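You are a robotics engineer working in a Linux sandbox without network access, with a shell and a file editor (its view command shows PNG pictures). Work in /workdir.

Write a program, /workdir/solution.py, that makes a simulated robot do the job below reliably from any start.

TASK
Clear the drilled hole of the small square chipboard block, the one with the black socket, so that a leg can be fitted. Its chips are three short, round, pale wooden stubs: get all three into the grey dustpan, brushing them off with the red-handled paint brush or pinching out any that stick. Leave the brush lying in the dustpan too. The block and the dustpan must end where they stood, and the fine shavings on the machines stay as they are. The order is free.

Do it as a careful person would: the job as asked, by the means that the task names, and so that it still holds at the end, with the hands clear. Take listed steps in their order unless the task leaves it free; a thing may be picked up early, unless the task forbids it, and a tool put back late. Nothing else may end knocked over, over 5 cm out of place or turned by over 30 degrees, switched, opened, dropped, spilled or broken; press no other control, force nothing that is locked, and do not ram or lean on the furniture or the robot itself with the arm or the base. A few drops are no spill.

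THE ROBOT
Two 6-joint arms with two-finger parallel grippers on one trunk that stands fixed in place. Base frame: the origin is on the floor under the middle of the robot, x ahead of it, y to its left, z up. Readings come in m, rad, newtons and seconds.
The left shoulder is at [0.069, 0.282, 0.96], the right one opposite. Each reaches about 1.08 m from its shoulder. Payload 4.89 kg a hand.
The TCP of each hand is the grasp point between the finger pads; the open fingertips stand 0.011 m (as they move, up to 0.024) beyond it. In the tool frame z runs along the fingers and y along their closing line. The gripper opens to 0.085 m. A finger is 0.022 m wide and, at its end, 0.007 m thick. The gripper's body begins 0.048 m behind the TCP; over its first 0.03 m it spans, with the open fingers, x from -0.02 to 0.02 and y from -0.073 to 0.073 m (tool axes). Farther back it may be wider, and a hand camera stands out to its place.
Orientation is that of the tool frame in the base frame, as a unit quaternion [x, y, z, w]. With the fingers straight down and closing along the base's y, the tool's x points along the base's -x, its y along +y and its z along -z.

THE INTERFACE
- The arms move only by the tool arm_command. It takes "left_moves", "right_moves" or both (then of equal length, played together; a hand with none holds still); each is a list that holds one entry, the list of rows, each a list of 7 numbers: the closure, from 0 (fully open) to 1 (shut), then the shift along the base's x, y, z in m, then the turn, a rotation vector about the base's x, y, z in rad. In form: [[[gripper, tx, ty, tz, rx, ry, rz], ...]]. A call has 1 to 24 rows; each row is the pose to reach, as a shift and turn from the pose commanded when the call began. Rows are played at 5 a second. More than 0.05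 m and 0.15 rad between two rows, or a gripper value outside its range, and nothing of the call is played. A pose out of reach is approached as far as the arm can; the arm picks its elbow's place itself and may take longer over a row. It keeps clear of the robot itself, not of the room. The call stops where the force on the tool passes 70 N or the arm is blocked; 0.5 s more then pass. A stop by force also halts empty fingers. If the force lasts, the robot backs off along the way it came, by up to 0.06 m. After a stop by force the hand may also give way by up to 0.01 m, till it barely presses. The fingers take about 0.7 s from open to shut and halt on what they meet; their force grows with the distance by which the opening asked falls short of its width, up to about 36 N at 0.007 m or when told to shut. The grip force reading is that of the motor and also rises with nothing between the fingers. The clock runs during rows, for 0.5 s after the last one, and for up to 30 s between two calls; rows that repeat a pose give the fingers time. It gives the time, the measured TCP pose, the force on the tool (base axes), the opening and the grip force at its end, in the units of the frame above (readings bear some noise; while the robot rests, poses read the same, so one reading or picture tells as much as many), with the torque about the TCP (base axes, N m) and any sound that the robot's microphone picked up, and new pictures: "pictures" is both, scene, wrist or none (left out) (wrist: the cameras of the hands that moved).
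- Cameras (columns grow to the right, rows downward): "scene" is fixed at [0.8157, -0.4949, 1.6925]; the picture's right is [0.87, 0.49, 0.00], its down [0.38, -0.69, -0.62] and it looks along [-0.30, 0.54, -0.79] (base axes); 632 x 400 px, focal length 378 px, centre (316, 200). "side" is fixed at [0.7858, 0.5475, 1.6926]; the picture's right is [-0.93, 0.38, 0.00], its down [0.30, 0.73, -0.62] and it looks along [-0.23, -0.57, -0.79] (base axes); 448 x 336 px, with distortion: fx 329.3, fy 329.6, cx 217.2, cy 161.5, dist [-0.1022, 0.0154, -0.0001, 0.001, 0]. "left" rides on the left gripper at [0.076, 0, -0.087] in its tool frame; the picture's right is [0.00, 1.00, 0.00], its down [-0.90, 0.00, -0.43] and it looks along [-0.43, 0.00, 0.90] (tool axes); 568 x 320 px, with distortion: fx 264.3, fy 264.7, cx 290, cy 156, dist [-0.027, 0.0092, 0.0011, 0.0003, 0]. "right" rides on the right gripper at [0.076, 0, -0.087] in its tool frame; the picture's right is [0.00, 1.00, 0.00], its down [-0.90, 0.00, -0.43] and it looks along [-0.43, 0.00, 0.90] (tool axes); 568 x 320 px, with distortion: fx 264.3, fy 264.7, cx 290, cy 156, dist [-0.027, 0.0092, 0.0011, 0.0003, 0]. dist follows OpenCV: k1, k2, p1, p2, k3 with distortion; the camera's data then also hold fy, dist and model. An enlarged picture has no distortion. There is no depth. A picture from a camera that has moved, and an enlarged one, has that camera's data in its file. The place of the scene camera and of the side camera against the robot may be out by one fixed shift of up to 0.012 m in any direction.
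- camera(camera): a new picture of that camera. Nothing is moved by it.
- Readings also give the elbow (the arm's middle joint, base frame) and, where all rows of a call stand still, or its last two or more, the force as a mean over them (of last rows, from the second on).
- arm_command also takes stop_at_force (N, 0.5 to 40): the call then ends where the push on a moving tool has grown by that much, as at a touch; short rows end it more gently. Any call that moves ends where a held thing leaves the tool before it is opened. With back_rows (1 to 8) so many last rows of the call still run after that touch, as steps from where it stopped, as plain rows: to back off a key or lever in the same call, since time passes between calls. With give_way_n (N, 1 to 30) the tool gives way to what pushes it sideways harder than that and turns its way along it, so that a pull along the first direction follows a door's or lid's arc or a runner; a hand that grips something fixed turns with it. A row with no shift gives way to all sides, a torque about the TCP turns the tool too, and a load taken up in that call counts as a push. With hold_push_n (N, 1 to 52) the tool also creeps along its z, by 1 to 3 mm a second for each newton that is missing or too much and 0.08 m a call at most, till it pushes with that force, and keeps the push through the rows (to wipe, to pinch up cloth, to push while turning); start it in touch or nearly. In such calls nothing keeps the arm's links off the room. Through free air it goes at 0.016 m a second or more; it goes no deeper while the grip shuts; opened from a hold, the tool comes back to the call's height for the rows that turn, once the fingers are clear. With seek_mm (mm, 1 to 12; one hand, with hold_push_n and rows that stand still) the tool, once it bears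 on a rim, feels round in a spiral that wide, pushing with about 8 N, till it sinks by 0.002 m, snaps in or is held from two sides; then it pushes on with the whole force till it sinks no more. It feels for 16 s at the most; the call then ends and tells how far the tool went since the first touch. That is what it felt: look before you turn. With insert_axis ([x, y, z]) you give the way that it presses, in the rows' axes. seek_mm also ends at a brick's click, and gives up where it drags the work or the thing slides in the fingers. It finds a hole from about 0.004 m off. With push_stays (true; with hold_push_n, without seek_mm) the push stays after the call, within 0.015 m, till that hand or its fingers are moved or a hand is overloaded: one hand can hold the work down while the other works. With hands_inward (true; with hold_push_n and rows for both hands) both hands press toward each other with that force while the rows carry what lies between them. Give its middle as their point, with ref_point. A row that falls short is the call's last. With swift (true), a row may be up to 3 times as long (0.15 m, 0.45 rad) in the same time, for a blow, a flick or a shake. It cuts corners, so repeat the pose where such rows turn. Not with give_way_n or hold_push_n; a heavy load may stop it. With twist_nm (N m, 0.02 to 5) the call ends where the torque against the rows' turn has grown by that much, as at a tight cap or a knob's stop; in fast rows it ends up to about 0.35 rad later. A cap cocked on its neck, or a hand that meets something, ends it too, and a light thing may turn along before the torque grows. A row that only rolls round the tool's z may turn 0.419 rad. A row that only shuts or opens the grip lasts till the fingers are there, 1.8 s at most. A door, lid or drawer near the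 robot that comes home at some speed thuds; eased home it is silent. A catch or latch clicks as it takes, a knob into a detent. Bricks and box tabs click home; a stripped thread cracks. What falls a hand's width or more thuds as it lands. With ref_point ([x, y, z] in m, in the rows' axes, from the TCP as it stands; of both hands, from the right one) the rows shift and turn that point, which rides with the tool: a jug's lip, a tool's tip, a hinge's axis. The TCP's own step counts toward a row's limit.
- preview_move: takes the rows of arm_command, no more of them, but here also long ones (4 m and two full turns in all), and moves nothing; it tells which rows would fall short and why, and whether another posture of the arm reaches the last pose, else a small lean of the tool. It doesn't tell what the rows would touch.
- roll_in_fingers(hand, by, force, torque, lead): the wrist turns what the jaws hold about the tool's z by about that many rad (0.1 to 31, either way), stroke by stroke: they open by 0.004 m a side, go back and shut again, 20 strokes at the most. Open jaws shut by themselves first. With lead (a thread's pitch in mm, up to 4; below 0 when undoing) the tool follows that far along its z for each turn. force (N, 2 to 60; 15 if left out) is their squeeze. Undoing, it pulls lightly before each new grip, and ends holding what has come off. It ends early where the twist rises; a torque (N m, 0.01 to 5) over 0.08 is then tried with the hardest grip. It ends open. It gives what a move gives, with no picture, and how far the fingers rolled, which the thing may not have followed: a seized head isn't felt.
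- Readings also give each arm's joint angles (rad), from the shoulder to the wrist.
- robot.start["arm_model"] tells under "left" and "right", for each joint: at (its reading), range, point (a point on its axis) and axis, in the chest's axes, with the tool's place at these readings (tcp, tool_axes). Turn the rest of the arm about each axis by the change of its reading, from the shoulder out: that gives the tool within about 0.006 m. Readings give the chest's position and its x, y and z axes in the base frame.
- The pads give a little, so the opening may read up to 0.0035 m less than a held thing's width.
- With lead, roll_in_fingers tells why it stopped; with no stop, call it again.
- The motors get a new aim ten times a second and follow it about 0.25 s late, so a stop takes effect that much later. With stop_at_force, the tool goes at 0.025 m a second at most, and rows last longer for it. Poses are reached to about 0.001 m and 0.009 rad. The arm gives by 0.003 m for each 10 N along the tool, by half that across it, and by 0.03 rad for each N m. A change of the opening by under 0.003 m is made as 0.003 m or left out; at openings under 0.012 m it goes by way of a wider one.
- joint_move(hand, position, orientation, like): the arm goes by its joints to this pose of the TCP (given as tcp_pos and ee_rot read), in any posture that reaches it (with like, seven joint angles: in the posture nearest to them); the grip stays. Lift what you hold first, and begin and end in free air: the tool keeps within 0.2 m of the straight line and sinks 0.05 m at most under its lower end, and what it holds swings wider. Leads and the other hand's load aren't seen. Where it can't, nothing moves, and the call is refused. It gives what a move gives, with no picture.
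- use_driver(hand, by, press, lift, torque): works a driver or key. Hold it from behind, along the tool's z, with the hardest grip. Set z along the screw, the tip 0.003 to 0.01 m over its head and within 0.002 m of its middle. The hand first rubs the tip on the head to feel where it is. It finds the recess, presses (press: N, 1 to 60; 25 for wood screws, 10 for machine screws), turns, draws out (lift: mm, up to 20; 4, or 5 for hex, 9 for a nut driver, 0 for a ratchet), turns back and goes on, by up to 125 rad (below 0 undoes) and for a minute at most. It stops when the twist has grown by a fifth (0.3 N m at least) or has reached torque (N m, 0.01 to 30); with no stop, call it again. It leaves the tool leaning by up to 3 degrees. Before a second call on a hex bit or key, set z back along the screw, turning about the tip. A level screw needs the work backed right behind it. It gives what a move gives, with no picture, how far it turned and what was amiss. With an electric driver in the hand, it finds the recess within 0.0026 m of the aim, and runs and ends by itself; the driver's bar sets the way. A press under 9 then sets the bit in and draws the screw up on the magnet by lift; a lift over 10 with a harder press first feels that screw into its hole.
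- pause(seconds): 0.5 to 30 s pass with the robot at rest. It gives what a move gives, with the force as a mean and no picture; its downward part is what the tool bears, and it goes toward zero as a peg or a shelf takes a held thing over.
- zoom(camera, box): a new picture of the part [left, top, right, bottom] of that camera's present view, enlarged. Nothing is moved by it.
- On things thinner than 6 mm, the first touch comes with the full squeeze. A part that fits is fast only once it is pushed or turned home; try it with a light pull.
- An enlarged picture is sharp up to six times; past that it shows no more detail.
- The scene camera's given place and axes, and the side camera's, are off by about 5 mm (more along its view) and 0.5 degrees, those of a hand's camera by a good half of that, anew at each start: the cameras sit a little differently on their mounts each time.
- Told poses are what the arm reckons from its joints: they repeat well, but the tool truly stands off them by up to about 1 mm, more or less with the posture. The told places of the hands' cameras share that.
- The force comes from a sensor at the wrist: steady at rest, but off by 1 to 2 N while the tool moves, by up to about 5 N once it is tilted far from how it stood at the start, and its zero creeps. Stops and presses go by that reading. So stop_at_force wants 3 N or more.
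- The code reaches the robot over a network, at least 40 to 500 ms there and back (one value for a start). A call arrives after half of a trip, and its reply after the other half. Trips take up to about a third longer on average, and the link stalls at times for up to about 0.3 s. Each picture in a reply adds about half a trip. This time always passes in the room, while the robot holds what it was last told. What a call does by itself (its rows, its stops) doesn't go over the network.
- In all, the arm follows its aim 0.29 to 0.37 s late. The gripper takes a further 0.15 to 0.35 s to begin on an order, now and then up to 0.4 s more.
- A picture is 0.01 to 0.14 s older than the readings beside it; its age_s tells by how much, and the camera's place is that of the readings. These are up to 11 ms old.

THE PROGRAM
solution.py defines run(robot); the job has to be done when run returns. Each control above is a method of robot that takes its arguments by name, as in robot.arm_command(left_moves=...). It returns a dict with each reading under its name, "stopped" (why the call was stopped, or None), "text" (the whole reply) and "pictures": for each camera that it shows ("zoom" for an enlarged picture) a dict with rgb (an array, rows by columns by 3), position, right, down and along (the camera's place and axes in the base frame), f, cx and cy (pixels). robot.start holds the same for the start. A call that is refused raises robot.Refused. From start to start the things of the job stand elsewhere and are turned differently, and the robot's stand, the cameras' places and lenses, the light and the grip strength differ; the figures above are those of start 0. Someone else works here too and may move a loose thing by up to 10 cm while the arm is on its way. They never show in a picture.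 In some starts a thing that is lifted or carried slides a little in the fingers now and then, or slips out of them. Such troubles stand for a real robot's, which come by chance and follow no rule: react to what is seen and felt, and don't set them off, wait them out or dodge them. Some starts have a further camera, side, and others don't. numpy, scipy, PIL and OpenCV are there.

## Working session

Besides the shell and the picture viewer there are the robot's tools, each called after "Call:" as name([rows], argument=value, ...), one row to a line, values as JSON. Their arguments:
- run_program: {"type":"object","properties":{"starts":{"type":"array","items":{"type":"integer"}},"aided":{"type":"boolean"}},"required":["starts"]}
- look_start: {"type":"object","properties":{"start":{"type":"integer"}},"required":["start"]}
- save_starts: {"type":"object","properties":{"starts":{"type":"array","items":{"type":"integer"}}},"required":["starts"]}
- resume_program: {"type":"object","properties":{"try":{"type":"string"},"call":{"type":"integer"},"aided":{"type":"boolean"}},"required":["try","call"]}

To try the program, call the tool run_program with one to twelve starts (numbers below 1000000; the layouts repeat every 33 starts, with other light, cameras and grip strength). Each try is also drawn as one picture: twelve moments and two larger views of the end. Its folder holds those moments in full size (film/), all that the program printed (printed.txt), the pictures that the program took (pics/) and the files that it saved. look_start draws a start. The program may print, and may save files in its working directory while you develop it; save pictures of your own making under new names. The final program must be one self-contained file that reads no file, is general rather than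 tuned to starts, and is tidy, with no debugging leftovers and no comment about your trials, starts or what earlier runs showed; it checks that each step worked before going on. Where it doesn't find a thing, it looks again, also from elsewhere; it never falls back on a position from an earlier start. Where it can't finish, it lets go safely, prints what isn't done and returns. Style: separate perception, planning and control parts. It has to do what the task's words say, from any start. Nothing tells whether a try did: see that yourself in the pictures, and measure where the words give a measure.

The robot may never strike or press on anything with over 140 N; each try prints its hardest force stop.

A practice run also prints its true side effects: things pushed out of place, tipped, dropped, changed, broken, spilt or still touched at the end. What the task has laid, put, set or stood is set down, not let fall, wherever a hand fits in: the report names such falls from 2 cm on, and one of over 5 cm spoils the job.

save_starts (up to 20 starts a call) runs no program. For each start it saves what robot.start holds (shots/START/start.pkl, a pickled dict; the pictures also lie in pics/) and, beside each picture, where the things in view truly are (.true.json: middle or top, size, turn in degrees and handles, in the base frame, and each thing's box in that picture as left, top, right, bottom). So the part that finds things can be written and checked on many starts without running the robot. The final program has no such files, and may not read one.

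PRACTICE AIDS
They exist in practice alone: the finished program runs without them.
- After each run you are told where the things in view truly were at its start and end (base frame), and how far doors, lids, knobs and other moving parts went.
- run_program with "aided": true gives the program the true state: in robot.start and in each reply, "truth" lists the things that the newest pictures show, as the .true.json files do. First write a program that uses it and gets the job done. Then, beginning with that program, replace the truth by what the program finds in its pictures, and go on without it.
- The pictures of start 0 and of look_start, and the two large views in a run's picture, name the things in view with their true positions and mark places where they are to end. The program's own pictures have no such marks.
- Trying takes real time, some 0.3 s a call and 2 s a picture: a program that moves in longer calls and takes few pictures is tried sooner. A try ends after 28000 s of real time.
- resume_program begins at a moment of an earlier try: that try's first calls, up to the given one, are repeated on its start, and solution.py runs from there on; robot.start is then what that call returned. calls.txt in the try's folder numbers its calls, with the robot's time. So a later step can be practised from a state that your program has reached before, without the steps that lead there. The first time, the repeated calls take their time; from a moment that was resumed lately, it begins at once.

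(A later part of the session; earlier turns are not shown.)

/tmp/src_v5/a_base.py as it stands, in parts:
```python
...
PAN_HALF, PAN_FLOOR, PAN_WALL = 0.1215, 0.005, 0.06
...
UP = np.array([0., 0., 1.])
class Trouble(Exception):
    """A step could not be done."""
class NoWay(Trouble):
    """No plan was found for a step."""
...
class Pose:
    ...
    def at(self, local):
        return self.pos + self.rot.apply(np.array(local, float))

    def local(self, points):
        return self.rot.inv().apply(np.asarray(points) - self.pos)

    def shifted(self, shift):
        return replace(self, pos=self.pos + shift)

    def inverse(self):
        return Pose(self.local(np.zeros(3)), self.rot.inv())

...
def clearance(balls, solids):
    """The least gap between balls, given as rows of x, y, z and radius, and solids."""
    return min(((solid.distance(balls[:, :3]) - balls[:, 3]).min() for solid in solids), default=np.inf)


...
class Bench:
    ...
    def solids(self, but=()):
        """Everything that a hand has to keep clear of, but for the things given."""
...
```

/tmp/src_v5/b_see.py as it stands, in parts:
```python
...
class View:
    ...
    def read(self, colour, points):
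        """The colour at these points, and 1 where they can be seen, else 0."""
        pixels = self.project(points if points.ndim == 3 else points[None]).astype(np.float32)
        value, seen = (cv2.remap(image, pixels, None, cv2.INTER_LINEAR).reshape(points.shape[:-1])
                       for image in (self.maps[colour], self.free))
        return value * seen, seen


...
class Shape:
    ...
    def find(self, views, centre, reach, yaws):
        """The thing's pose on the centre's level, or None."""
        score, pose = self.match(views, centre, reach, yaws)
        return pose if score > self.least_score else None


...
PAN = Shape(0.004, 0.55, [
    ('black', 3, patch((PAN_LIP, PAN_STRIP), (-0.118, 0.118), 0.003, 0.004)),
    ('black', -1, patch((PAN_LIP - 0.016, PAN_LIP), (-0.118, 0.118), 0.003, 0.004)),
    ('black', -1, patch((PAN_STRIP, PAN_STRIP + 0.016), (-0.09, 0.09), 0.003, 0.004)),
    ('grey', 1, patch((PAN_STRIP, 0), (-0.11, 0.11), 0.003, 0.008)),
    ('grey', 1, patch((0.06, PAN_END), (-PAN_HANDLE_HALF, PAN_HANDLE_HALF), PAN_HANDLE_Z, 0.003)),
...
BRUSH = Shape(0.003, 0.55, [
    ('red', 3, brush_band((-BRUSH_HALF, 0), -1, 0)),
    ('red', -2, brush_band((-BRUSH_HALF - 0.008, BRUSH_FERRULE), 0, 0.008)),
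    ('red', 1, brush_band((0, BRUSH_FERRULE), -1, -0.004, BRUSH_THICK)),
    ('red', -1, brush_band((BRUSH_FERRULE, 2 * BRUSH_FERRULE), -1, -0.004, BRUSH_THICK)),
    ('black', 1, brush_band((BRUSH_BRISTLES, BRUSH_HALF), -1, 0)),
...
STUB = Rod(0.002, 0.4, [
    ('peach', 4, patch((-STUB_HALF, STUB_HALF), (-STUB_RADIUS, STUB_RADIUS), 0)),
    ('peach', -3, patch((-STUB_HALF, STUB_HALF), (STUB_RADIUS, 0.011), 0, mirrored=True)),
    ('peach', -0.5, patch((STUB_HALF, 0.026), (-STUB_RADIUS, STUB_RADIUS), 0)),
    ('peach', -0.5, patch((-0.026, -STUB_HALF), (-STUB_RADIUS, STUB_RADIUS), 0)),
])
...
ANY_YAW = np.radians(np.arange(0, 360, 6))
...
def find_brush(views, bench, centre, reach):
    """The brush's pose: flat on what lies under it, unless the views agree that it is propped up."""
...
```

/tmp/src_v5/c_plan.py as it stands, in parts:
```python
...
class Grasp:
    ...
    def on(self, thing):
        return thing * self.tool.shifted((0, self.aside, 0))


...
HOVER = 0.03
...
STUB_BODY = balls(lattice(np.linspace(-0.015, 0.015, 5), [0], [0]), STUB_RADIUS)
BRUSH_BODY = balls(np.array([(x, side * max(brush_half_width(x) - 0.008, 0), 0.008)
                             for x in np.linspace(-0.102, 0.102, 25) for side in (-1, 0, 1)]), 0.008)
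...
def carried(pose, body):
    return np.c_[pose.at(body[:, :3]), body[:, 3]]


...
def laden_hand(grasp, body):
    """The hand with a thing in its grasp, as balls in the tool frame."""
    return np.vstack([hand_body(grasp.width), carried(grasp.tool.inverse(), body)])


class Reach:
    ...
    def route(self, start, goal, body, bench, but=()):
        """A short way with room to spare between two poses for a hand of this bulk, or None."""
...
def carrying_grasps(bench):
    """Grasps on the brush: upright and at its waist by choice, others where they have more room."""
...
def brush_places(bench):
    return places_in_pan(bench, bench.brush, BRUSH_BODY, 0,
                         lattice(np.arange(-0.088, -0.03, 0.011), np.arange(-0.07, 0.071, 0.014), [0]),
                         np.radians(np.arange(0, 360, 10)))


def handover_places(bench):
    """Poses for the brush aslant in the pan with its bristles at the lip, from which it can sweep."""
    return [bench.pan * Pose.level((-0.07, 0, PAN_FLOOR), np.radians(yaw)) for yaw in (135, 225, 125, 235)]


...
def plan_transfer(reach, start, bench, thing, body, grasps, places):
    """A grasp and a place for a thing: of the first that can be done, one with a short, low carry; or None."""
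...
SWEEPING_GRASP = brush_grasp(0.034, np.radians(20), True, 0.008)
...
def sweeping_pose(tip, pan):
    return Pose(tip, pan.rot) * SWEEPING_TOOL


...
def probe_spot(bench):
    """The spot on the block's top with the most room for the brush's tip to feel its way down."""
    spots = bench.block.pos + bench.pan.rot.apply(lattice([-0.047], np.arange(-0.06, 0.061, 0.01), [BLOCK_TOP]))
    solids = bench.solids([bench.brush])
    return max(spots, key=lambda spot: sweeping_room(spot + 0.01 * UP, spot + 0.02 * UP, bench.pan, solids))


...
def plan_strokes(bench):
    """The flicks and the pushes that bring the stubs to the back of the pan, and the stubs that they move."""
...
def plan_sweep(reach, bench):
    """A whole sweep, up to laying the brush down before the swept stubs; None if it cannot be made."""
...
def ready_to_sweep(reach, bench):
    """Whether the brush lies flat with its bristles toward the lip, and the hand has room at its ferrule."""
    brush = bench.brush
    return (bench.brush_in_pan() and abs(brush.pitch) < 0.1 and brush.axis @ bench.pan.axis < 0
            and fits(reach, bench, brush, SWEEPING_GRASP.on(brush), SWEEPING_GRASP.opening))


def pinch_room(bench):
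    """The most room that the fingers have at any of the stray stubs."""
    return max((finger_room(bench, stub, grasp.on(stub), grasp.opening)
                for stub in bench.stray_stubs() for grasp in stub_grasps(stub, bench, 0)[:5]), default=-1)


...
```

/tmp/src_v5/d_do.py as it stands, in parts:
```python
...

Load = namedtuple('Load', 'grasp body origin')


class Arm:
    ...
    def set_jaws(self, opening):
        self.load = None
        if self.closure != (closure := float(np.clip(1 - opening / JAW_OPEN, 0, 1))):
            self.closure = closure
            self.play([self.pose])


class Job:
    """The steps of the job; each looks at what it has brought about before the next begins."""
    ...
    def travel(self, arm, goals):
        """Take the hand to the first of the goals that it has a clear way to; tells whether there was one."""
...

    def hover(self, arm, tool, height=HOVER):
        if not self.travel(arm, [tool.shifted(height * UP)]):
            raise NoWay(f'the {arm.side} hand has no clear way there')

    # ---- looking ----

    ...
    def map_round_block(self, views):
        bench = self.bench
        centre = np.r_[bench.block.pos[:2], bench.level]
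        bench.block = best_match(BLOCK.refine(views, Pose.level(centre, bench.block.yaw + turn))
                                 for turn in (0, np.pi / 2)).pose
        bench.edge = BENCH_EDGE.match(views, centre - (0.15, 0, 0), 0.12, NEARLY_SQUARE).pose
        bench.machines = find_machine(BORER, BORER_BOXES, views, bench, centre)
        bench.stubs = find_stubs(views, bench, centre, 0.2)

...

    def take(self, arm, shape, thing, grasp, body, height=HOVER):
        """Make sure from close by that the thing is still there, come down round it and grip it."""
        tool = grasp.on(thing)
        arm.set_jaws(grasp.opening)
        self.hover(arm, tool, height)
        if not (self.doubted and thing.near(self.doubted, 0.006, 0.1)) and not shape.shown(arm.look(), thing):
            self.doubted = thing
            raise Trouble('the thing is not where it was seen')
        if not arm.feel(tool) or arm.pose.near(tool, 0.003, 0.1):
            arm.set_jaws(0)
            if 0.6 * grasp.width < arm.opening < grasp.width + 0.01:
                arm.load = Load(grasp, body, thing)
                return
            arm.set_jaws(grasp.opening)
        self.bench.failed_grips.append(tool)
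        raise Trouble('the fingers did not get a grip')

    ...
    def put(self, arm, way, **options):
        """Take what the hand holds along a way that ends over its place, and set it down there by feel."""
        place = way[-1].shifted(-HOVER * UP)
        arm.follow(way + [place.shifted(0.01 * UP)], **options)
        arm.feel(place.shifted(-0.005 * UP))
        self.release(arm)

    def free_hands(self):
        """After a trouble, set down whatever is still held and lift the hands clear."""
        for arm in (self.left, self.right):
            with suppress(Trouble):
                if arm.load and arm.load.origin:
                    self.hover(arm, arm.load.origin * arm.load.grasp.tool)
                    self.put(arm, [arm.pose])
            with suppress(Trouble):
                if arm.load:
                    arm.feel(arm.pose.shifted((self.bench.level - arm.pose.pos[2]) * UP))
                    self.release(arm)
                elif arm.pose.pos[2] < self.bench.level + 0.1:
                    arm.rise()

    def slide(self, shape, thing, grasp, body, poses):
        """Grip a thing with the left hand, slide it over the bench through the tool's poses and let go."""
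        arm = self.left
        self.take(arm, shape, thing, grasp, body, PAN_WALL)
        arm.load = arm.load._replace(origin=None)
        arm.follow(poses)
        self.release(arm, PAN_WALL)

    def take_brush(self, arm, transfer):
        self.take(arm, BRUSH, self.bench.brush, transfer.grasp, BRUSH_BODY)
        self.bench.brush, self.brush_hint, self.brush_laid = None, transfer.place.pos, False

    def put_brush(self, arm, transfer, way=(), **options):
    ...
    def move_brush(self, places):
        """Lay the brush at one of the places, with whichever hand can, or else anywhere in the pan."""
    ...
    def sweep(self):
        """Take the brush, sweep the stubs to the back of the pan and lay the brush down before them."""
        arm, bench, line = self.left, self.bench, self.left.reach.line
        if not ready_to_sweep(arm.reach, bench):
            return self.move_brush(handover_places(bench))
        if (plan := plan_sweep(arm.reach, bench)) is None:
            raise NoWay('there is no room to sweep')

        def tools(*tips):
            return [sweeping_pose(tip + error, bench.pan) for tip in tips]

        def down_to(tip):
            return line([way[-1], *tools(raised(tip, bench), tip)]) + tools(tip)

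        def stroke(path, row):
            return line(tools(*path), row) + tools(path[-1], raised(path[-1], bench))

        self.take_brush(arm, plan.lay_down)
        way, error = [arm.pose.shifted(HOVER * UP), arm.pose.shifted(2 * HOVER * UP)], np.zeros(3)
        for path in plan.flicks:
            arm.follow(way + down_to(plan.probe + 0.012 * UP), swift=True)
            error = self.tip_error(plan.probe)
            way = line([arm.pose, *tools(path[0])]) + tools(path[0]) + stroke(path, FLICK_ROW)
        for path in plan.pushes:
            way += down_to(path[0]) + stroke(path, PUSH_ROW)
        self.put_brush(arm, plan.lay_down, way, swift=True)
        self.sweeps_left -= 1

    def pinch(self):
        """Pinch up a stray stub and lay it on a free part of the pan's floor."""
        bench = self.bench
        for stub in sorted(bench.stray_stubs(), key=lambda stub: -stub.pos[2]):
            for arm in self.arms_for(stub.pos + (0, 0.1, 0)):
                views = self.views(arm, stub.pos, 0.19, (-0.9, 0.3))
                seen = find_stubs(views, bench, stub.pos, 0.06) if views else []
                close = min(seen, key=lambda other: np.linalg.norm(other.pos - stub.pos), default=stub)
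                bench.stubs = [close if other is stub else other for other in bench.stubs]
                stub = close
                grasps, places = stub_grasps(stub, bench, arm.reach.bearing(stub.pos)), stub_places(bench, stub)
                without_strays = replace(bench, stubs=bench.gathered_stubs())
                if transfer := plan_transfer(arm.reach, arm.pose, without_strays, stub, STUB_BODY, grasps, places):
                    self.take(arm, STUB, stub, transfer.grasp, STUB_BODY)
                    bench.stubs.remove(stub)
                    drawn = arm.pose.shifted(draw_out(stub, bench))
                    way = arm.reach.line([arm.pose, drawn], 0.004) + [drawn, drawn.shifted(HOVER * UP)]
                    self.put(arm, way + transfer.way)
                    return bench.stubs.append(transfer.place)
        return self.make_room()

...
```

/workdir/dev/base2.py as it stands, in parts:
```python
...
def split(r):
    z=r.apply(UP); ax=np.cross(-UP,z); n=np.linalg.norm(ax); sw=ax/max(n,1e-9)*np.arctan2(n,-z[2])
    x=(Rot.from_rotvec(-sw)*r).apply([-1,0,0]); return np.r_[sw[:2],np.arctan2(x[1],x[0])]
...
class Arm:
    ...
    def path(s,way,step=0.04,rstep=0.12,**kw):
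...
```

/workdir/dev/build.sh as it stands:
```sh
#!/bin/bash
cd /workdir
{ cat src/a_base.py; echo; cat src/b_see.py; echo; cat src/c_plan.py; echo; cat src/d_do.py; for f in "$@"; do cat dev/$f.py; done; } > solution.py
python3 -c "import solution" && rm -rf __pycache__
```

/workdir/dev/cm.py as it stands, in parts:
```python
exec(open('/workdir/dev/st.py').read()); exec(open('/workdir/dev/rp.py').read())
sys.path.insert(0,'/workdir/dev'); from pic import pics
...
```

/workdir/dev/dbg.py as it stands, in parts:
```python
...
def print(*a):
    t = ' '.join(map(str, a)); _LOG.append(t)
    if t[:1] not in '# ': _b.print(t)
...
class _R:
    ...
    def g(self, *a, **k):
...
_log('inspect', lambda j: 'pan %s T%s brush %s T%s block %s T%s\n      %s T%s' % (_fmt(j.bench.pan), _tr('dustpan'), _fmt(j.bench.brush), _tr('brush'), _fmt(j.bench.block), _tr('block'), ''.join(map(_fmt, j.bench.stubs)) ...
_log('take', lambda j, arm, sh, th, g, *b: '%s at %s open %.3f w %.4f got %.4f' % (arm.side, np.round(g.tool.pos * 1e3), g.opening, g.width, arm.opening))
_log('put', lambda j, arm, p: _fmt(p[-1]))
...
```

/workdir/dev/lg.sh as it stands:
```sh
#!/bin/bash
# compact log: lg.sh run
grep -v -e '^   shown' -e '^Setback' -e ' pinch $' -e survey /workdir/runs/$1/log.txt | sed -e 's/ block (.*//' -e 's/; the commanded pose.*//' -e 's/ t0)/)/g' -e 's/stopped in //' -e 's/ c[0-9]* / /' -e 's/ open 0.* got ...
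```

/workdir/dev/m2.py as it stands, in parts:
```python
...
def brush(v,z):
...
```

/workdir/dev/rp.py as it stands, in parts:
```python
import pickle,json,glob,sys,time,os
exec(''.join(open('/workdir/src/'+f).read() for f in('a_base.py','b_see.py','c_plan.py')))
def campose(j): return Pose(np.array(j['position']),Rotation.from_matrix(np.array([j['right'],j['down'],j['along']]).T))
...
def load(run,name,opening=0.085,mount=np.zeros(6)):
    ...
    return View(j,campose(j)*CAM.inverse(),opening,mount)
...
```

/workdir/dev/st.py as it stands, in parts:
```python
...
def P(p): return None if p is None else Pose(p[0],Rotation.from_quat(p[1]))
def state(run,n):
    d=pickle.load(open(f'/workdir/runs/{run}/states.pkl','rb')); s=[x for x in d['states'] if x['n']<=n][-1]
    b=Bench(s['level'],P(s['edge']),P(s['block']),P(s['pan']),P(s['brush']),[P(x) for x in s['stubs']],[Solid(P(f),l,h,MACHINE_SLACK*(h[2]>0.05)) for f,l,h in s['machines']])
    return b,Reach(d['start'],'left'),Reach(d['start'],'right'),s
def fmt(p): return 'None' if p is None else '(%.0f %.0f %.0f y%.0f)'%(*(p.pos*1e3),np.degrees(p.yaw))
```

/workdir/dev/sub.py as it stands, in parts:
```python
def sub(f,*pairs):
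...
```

View /tmp/m4.png

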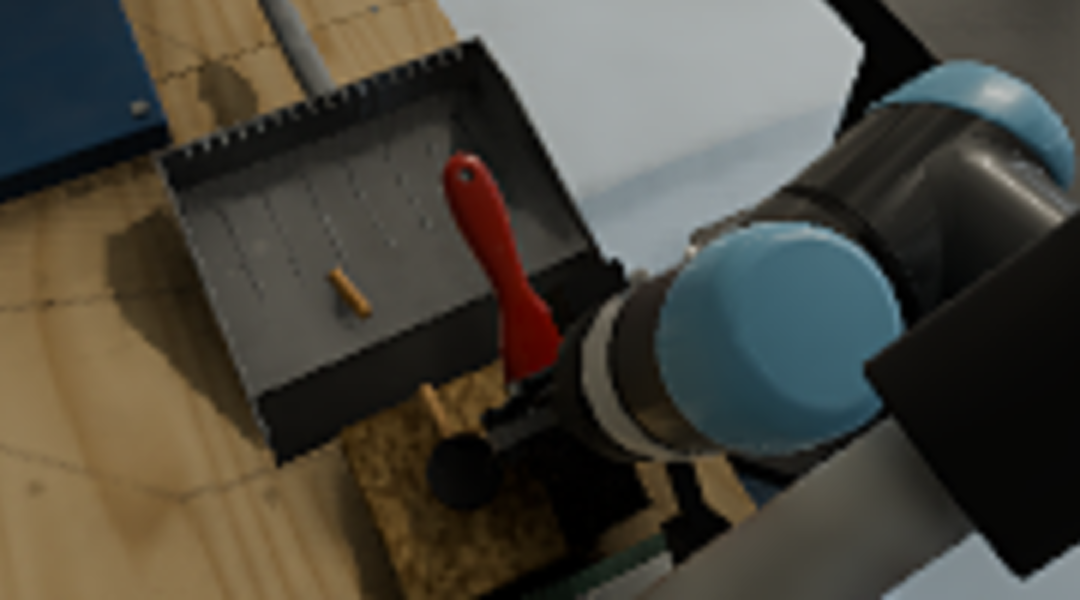

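```bash
cd /workdir; ls -d runs/*_start24 ; cat > /tmp/t2.py <<'E'
exec(open('/workdir/dev/st.py').read()); exec(open('/workdir/dev/rp.py').read())
import glob
run=sorted(d for d in glob.glob('/workdir/runs/*_start24') if os.path.exists(d+'/states.pkl'))[-1].split('/')[-1]
D=pickle.load(open(f'/workdir/runs/{run}/states.pkl','rb'))['states']
n=[s['n'] for s in D if s['name']=='inspect'][1]
b,L,R,s=state(run,n)
views=[load('038_start321','%03d_left'%k) for k in (73,76,78,80)]
b.pan=PAN.find(views,b.pan.pos,0.2,ANY_YAW); b.brush=find_brush(views,b,b.pan.at((-0.08,0,0)),0.13)
print(fmt(b.pan),fmt(b.brush),'local',fmt(b.pan.inverse()*b.brush), 'end',b.pan.local(b.brush.at((-0.11,0,0))))
probe=probe_spot(b); origin=b.brush; b.brush=None
body=laden_hand(SWEEPING_GRASP,BRUSH_BODY)
for dz in(-0.012,0.012):
  start=sweeping_pose(probe+dz*UP,b.pan)
  for place in [origin,*handover_places(b)]:
    goal=(place*SWEEPING_GRASP.tool).shifted(HOVER*UP)
    r=L.route(start,goal,body,b)
    print(dz,'room %.4f'%clearance(carried(goal,body),b.solids()),None if r is None else len(r))
E
python3 /tmp/t2.py
```

```text
runs/006_start24
runs/007_start24
runs/008_start24
runs/009_start24
runs/010_start24
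runs/011_start24
runs/012_start24
runs/013_start24
runs/014_start24
runs/015_start24
runs/016_start24
runs/017_start24
runs/018_start24
runs/020_start24
runs/021_start24
runs/022_start24
runs/023_start24
runs/025_start24
runs/027_start24
runs/029_start24
runs/030_start24
(696 74 900 y-88.8 p-0) (724 123 905 y134.7 p-0) local (-48 30 5 y-136.5 p-0) end [0.03198737 0.10538714 0.005     ]
-0.012 room -0.0058 None
-0.012 room 0.0182 12
-0.012 room 0.0182 9
-0.012 room 0.0144 13
-0.012 room 0.0144 10
0.012 room -0.0058 None
0.012 room 0.0182 12
0.012 room 0.0182 10
0.012 room 0.0144 13
0.012 room 0.0144 11
```

```bash
cd /workdir; python3 - <<'E'
import sys
sys.path.insert(0,'dev')
from sub import sub
sub('src/d_do.py',
("""Load = namedtuple('Load', 'grasp body origin')
""","""# What a hand holds, with the places where it may be set down after a trouble.
Load = namedtuple('Load', 'grasp body places')
"""),
("""    def hover(self, arm, tool, height=HOVER):
        if not self.travel(arm, [tool.shifted(height * UP)]):
            raise NoWay(f'the {arm.side} hand has no clear way there')

""",""),
("""    def take(self, arm, shape, thing, grasp, body, height=HOVER):
        \"\"\"Make sure from close by that the thing is still there, come down round it and grip it.\"\"\"
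        tool = grasp.on(thing)
        arm.set_jaws(grasp.opening)
        self.hover(arm, tool, height)
""","""    def take(self, arm, shape, thing, load, height=HOVER):
        \"\"\"Make sure from close by that the thing is still there, come down round it and grip it.\"\"\"
        grasp, tool = load.grasp, load.grasp.on(thing)
        arm.set_jaws(grasp.opening)
        if not self.travel(arm, [tool.shifted(height * UP)]):
            raise NoWay(f'the {arm.side} hand has no clear way there')
"""),
("""                arm.load = Load(grasp, body, thing)
""","""                arm.load = load
"""),
("""                if arm.load and arm.load.origin:
                    self.hover(arm, arm.load.origin * arm.load.grasp.tool)
                    self.put(arm, [arm.pose])
""","""                if arm.load and self.travel(arm, [(place * arm.load.grasp.tool).shifted(HOVER * UP)
                                                  for place in arm.load.places]):
                    self.put(arm, [arm.pose])
"""),
("""        self.take(arm, shape, thing, grasp, body, PAN_WALL)
        arm.load = arm.load._replace(origin=None)
""","""        self.take(arm, shape, thing, Load(grasp, body, []), PAN_WALL)
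"""),
("""        self.take(arm, BRUSH, self.bench.brush, transfer.grasp, BRUSH_BODY)
        self.bench.brush, self.brush_hint, self.brush_laid = None, transfer.place.pos, False
""","""        bench = self.bench
        places = [bench.brush, *handover_places(bench), transfer.place]
        self.take(arm, BRUSH, bench.brush, Load(transfer.grasp, BRUSH_BODY, places))
        bench.brush, self.brush_hint, self.brush_laid = None, transfer.place.pos, False
"""),
("""self.take(arm, STUB, stub, transfer.grasp, STUB_BODY)""","""self.take(arm, STUB, stub, Load(transfer.grasp, STUB_BODY, [transfer.place, stub]))"""),
)
sub('dev/dbg.py',("lambda j, arm, sh, th, g, *b: '%s at %s open %.3f w %.4f got %.4f' % (arm.side, np.round(g.tool.pos * 1e3), g.opening, g.width, arm.opening))",
"lambda j, arm, sh, th, l, *b: '%s at %s open %.3f w %.4f got %.4f' % (arm.side, np.round(l.grasp.tool.pos * 1e3), l.grasp.opening, l.grasp.width, arm.opening))"))
E
grep -n "hover\|origin" src/*.py
cat > dev/shift.py <<'E'

_te = Job.tip_error
_C = [0]
def _te2(self, spot):
    _C[0] += 1
    r = _te(self, spot)
    if _C[0] == 2:
        self.left.load.places[0] = self.left.load.places[0].shifted(0.05 * self.bench.pan.axis)
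        raise Trouble('TEST shifted')
    return r
Job.tip_error = _te2
E
dev/build.sh dbg shift; awk 'length>120 {print FILENAME": "FNR}' src/*.py
```

```text
src/c_plan.py:357:# The tool's pose with the brush's tip at the origin of axes like the pan's; the handle leads, over the pan.
```

Call:
run_program(starts=[321,305,310], aided=true)

```text
start 321: the program ran to its end; ended at 362 s after 168 calls; force stops 0; side effects: none; picture: runs/039_start321/film.png
truly, at the start (base frame, m): wooden dowel middle [0.72, 0.316, 0.939], turned -90.0 degrees; dustpan top [0.67, 0.006, 0.905], turned -90.0 degrees; wooden dowel middle [0.72, 0.276, 0.923], turned -90.0 degrees; wooden dowel middle [0.68, 0.316, 0.923], turned -90.0 degrees; oil brush middle [0.68, -0.219, 0.908], turned -17.0 degrees; leg socket middle [0.72, 0.316, 0.925], slid to 0.0 (shut 0.0, open 0.012); leg block middle [0.72, 0.316, 0.909], turned -90.0 degrees; dustpan middle [0.67, 0.044, 0.932], turned -90.0 degrees; hinge borer switch middle [0.932, 0.45, 0.994], turned to -0.0 degrees (shut 0.0, open 50.0)
truly, at the end (base frame, m): wooden dowel middle [0.594, 0.027, 0.909], turned 115.0 degrees; dustpan top [0.67, 0.01, 0.905], turned -89.0 degrees; wooden dowel middle [0.646, 0.027, 0.909], turned 91.0 degrees; wooden dowel middle [0.683, 0.03, 0.908], turned 85.0 degrees; oil brush middle [0.669, -0.026, 0.912], turned -152.0 degrees; leg socket middle [0.72, 0.316, 0.925], slid to 0.0 (shut 0.0, open 0.012); leg block middle [0.72, 0.316, 0.909], turned -90.0 degrees; pine filler strip middle [0.615, -0.404, 0.909], turned -93.0 degrees
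truly, parts that move: leg socket slides from 0 (shut) to 12 (open) mm: 0 at the start, 0 to 0 on the way, 0 at the end; hinge borer switch turns from 0 (shut) to 50 (open) degrees: -0 at the start, -0 to -0 on the way, -0 at the end; hinge borer head slides from 0 (shut) to 75 (open) mm: -0 at the start, -0 to -0 on the way, -0 at the end; cup bit turns from 0 (shut) to 360 (open) degrees: 0 at the start, 0 to 0 on the way, 0 at the end; sanding disc turns from 0 (shut) to 360 (open) degrees: 0 at the start, 0 to 0 on the way, 0 at the end; arbor press lever turns from 0 (shut) to 70 (open) degrees: -0 at the start, -0 to -0 on the way, -0 at the end; disc sander switch turns from 0 (shut) to 50 (open) degrees: -0 at the start, -0 to -0 on the way, -0 at the end; arbor press ram slides from 0 (shut) to 68 (open) mm: -0 at the start, -0 to -0 on the way, -0 at the end
Setback: the left hand lost what it held.
Setback: TEST shifted.
The stubs and the brush lie in the dustpan.

start 305: the program ran to its end; ended at 482 s after 191 calls; force stops 0; side effects: none; picture: runs/039_start305/film.png
truly, at the start (base frame, m): wooden dowel middle [0.77, 0.288, 0.939], turned -90.0 degrees; dustpan top [0.72, -0.022, 0.905], turned -90.0 degrees; wooden dowel middle [0.77, 0.248, 0.923], turned -90.0 degrees; wooden dowel middle [0.73, 0.288, 0.923], turned -90.0 degrees; oil brush middle [0.708, -0.259, 0.908], turned 156.0 degrees; dustpan middle [0.72, 0.016, 0.932], turned -90.0 degrees; pine filler strip middle [0.665, -0.432, 0.909], turned -93.0 degrees; leg socket middle [0.77, 0.288, 0.925], slid to 0.0 (shut 0.0, open 0.012); leg block middle [0.77, 0.288, 0.909], turned -90.0 degrees
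truly, at the end (base frame, m): wooden dowel middle [0.652, -0.005, 0.908], turned -92.0 degrees; dustpan top [0.72, -0.024, 0.905], turned -90.0 degrees; wooden dowel middle [0.799, -0.046, 0.909], turned 46.0 degrees; wooden dowel middle [0.702, -0.019, 0.909], turned 169.0 degrees; oil brush middle [0.719, -0.05, 0.912], turned -139.0 degrees; pine filler strip middle [0.665, -0.432, 0.909], turned -93.0 degrees
truly, parts that move: leg socket slides from 0 (shut) to 12 (open) mm: 0 at the start, 0 to 0 on the way, 0 at the end; hinge borer lever turns from 0 (shut) to 45 (open) degrees: -0 at the start, -0 to -0 on the way, -0 at the end; hinge borer switch turns from 0 (shut) to 50 (open) degrees: -0 at the start, -0 to -0 on the way, -0 at the end; arbor press ram slides from 0 (shut) to 68 (open) mm: -0 at the start, -0 to -0 on the way, -0 at the end; cup bit turns from 0 (shut) to 360 (open) degrees: 0 at the start, 0 to 0 on the way, 0 at the end; sanding disc turns from 0 (shut) to 360 (open) degrees: 0 at the start, 0 to 0 on the way, 0 at the end; disc sander switch turns from 0 (shut) to 50 (open) degrees: -0 at the start, -0 to -0 on the way, -0 at the end; arbor press lever turns from 0 (shut) to 70 (open) degrees: -0 at the start, -0 to -0 on the way, -0 at the end
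Setback: the right hand lost what it held.
Setback: TEST shifted.
The stubs and the brush lie in the dustpan.

start 310: the program ran to its end; ended at 524 s after 247 calls; force stops 0; side effects: none; picture: runs/039_start310/film.png
truly, at the start (base frame, m): wooden dowel middle [0.82, 0.316, 0.939], turned -90.0 degrees; dustpan top [0.77, 0.018, 0.905], turned -98.0 degrees; wooden dowel middle [0.82, 0.276, 0.923], turned -90.0 degrees; wooden dowel middle [0.78, 0.316, 0.923], turned -90.0 degrees; oil brush middle [0.963, -0.261, 0.908], turned 172.0 degrees
truly, at the end (base frame, m): wooden dowel middle [0.722, 0.012, 0.909], turned 91.0 degrees; dustpan top [0.767, 0.018, 0.905], turned -99.0 degrees; wooden dowel middle [0.772, 0.052, 0.908], turned 82.0 degrees; wooden dowel middle [0.685, 0.032, 0.909], turned 85.0 degrees; oil brush middle [0.768, -0.015, 0.913], turned -141.0 degrees
truly, parts that move: leg socket slides from 0 (shut) to 12 (open) mm: 0 at the start, 0 to 0 on the way, 0 at the end; hinge borer lever turns from 0 (shut) to 45 (open) degrees: -0 at the start, -0 to -0 on the way, -0 at the end; hinge borer switch turns from 0 (shut) to 50 (open) degrees: -0 at the start, -0 to -0 on the way, -0 at the end; cup bit turns from 0 (shut) to 360 (open) degrees: 0 at the start, 0 to 0 on the way, 0 at the end; arbor press ram slides from 0 (shut) to 68 (open) mm: -0 at the start, -0 to -0 on the way, -0 at the end; hinge borer head slides from 0 (shut) to 75 (open) mm: -0 at the start, -0 to -0 on the way, -0 at the end; sanding disc turns from 0 (shut) to 360 (open) degrees: 0 at the start, 0 to 0 on the way, 0 at the end; disc sander switch turns from 0 (shut) to 50 (open) degrees: -0 at the start, -0 to -0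 on the way, -0 at the end
Setback: the thing is not where it was seen.
Setback: TEST shifted.
The stubs and the brush lie in the dustpan.
```

```bash
cd /workdir; for s in 310 321; do dev/lg.sh 039_start$s 170 | sed -n '/TEST/,$p' | head -42; echo; done
```

```text
#93 sweep FAILED TEST shifted
    widths [0.0853, 0.0651, 0.0512] short by 8.3
#100 t226 put (776 177 961 y-135 p-160)
#111 t244 inspect pan (756 87 900 y-91) T(756 88 932 y89) brush (754 158 905 y45) T(755 157 913 y46 t4)
      (796 138 910 y96)(826 279 923 y90)(787 319 923 y89) T(798 136 909 y-85 t134)(827 279 923 y-91)(788 319 923 y-90)
#116 t259 take left at [-35.   0.  26.] got 0.0244
#120 t264 put (731 133 961 y44 p180)
#120 t264 sweep 
#129 t276 inspect pan (756 87 900 y-91) T(756 88 932 y89) brush (756 158 905 y44) T(757 157 913 y44 t4)
      (797 137 910 y95)(826 279 923 y89)(787 320 923 y90) T(798 135 909 y-86 t134)(827 279 923 y-91)(788 319 923 y-90)
#134 t292 take left at [-35.   0.  26.] got 0.0239
#138 t297 put (731 133 961 y44 p180)
#138 t297 sweep 
#147 t309 inspect pan (756 87 900 y-91) T(756 88 932 y89) brush (756 158 905 y44) T(756 157 913 y44 t4)
      (797 137 910 y94)(826 279 923 y89)(787 320 923 y89) T(798 135 909 y-86 t134)(827 279 923 y-91)(788 319 923 y-90)
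#152 t324 take left at [-35.   0.  26.] got 0.0244
#156 t330 put (731 133 961 y44 p180)
#156 t330 sweep 
#165 t342 inspect pan (756 87 900 y-91) T(756 88 932 y89) brush (756 158 905 y44) T(757 157 913 y44 t4)
      (797 137 910 y95)(826 279 923 y90)(787 320 923 y90) T(798 135 909 y-86 t134)(827 279 923 y-91)(788 319 923 y-90)
#170 t357 take left at [-35.   0.  26.] got 0.0239
#174 t362 put (732 133 961 y44 p180)
#174 t362 sweep 
#183 t374 inspect pan (756 87 900 y-91) T(756 88 932 y89) brush (756 158 905 y43) T(757 157 913 y44 t4)
      (797 137 910 y94)(826 279 923 y90)(787 320 923 y88) T(798 135 909 y-86 t134)(827 279 923 y-91)(788 319 923 y-90)
#192 t400 take left at [ 0.  0. 20.] got 0.0101
#196 t407 put (756 92 960 y-91 p180)
#205 t423 inspect pan (755 87 900 y-91) T(756 88 932 y89) brush (756 159 905 y43) T(757 157 913 y43 t4)
      (755 94 910 y89)(797 137 910 y94)(787 319 923 y89) T(798 135 909 y-86 t134)(755 92 908 y-91)(788 319 923 y-90)
#214 t445 take left at [ 0.  0. 19.] got 0.0399
#218 t452 put (831 121 959 y-1 p180)
#227 t465 inspect pan (756 87 900 y-91) T(756 88 932 y89) brush (756 159 905 y43) T(757 157 913 y43 t4)
      (830 123 910 y90)(755 94 910 y88)(797 137 910 y94) T(798 135 909 y-86 t134)(755 92 908 y-91)(832 121 909 y-90)
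#232 t483 take left at [72.  0. 45.] got 0.0216
#246 t515 inspect pan (773 60 900 y81) T(773 56 932 y-99) brush (768 -14 905 y-141) T(768 -15 913 y-141 t5)
      (685 33 910 y86)(771 52 910 y81)(723 13 910 y90) T(722 12 909 y91 t134)(772 52 908 y82)(685 32 909 y85)
The stubs and the brush lie in the dustpan.

#86 sweep FAILED TEST shifted
    widths [0.0847, 0.0661, 0.0517] short by 8.2
#91 t187 put (715 170 961 y-134 p-160)
#102 t204 inspect pan (695 79 900 y-88) T(697 80 932 y92) brush (695 149 905 y46) T(695 149 913 y47 t4)
      (679 318 923 y90)(720 277 923 y90)(767 157 910 y102) T(767 159 909 y-77 t180)(720 276 923 y-90)(680 316 923 y-90)
#107 t221 take left at [29. -0. 25.] got 0.0513
#111 t228 tip_error err -2.1
#116 t242 put (718 171 961 y-148 p-160)
#116 t242 sweep 
#126 t259 inspect pan (695 79 900 y-88) T(697 80 932 y92) brush (693 156 905 y31) T(694 156 913 y32 t4)
      (682 96 910 y86)(720 277 923 y90)(772 101 910 y115) T(773 103 909 y-65 t180)(720 276 923 y-90)(684 98 908 y-94 t134)
#135 t282 take left at [ 0.  0. 20.] got 0.0099
#139 t289 put (719 100 961 y-88 p180)
#148 t304 inspect pan (696 79 900 y-88) T(697 80 932 y92) brush (694 156 905 y30) T(694 156 913 y32 t4)
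      (683 97 910 y86)(773 101 910 y115)(719 100 910 y92) T(773 103 909 y-65 t180)(720 102 909 y-88)(684 98 908 y-94 t134)
#153 t320 take left at [72.  0. 45.] got 0.0217
#167 t354 inspect pan (669 49 900 y90) T(670 48 932 y-89) brush (668 -25 905 y-152) T(669 -26 912 y-152 t3)
      (645 28 910 y90)(592 28 910 y115)(682 31 910 y84) T(594 27 909 y115 t180)(646 27 909 y91)(683 30 908 y85 t134)
The stubs and the brush lie in the dustpan.
```

```bash
cd /workdir; python3 - <<'E'
import sys
sys.path.insert(0,'dev')
from sub import sub
sub('src/d_do.py',("""            return self.move_brush(handover_places(bench))
        if (plan""","""            return self.move_brush(sweeping_places(arm.reach, bench))
        if (plan"""))
sub('src/c_plan.py',("""def pinch_room(bench):""","""def sweeping_places(reach, bench):
    \"\"\"The roomiest places in the pan from which the brush can be taken to sweep.\"\"\"
    places = (place for place in brush_places(bench) if ready_to_sweep(reach, replace(bench, brush=place)))
    return list(itertools.islice(places, 12))


def pinch_room(bench):"""))
E
cat > /tmp/t3.py <<'E'
exec(open('/workdir/dev/st.py').read())
import glob,os
def test(run,n):
    b,L,R,s=state(run,n); t=time.time()
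    pl=sweeping_places(L,b)
    tr=plan_transfer(L,P(s['left']),b,b.brush,BRUSH_BODY,carrying_grasps(b),pl)
    ok=None
    if tr:
        b2=replace(b,brush=tr.place); ok=plan_strokes(b2)[2] and plan_sweep(L,b2) is not None
    print(run,n,ready_to_sweep(L,b),len(pl),tr and (fmt(b.pan.inverse()*tr.place),len(tr.way)),'sweep',ok,'%.1fs'%(time.time()-t),flush=True)
test('039_start310',111)
for d in sorted(glob.glob('/workdir/runs/0[23][189]_start*')):
    if not os.path.exists(d+'/states.pkl'): continue
    D=pickle.load(open(d+'/states.pkl','rb'))['states']; run=d.split('/')[-1]
    if run<'027': continue
    for a,c in zip(D,D[1:]):
        if a['name']=='sweep FAILED' and c['name']=='inspect' and c['brush'] is not None: test(run,c['n'])
E
python3 /tmp/t3.py
```

```text
039_start310 111 False 12 ('(-66 -28 5 y140)', 2) sweep True 2.1s
028_start3 76 True 12 ('(-66 0 5 y-130)', 3) sweep True 2.2s
039_start321 77 True 12 ('(-66 0 5 y-130)', 2) sweep True 2.1s
```

```bash
cd /workdir; dev/build.sh; rm -rf /tmp/src_v6; cp -r src /tmp/src_v6; awk 'length>120' solution.py; grep -n "truth\|pickle\|open(\|TEST" solution.py; tail -20 solution.py
```

```text
        return [text for holds, text in checks if not holds]


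def run(robot):
    job = Job(robot)
    try:
        job.survey_left()
        job.survey_right()
    except Trouble as trouble:
        undone = [f'nothing was cleared, since {trouble}']
    else:
        job.brush_stubs_off()
        for _ in range(3):
            job.gather()
            job.restore()
        undone = job.left_undone()
    for arm in (job.left, job.right):
        with suppress(Trouble):
            job.park(arm)
    print('Not done: ' + '; '.join(undone) + '.' if undone else 'The stubs and the brush lie in the dustpan.')
```

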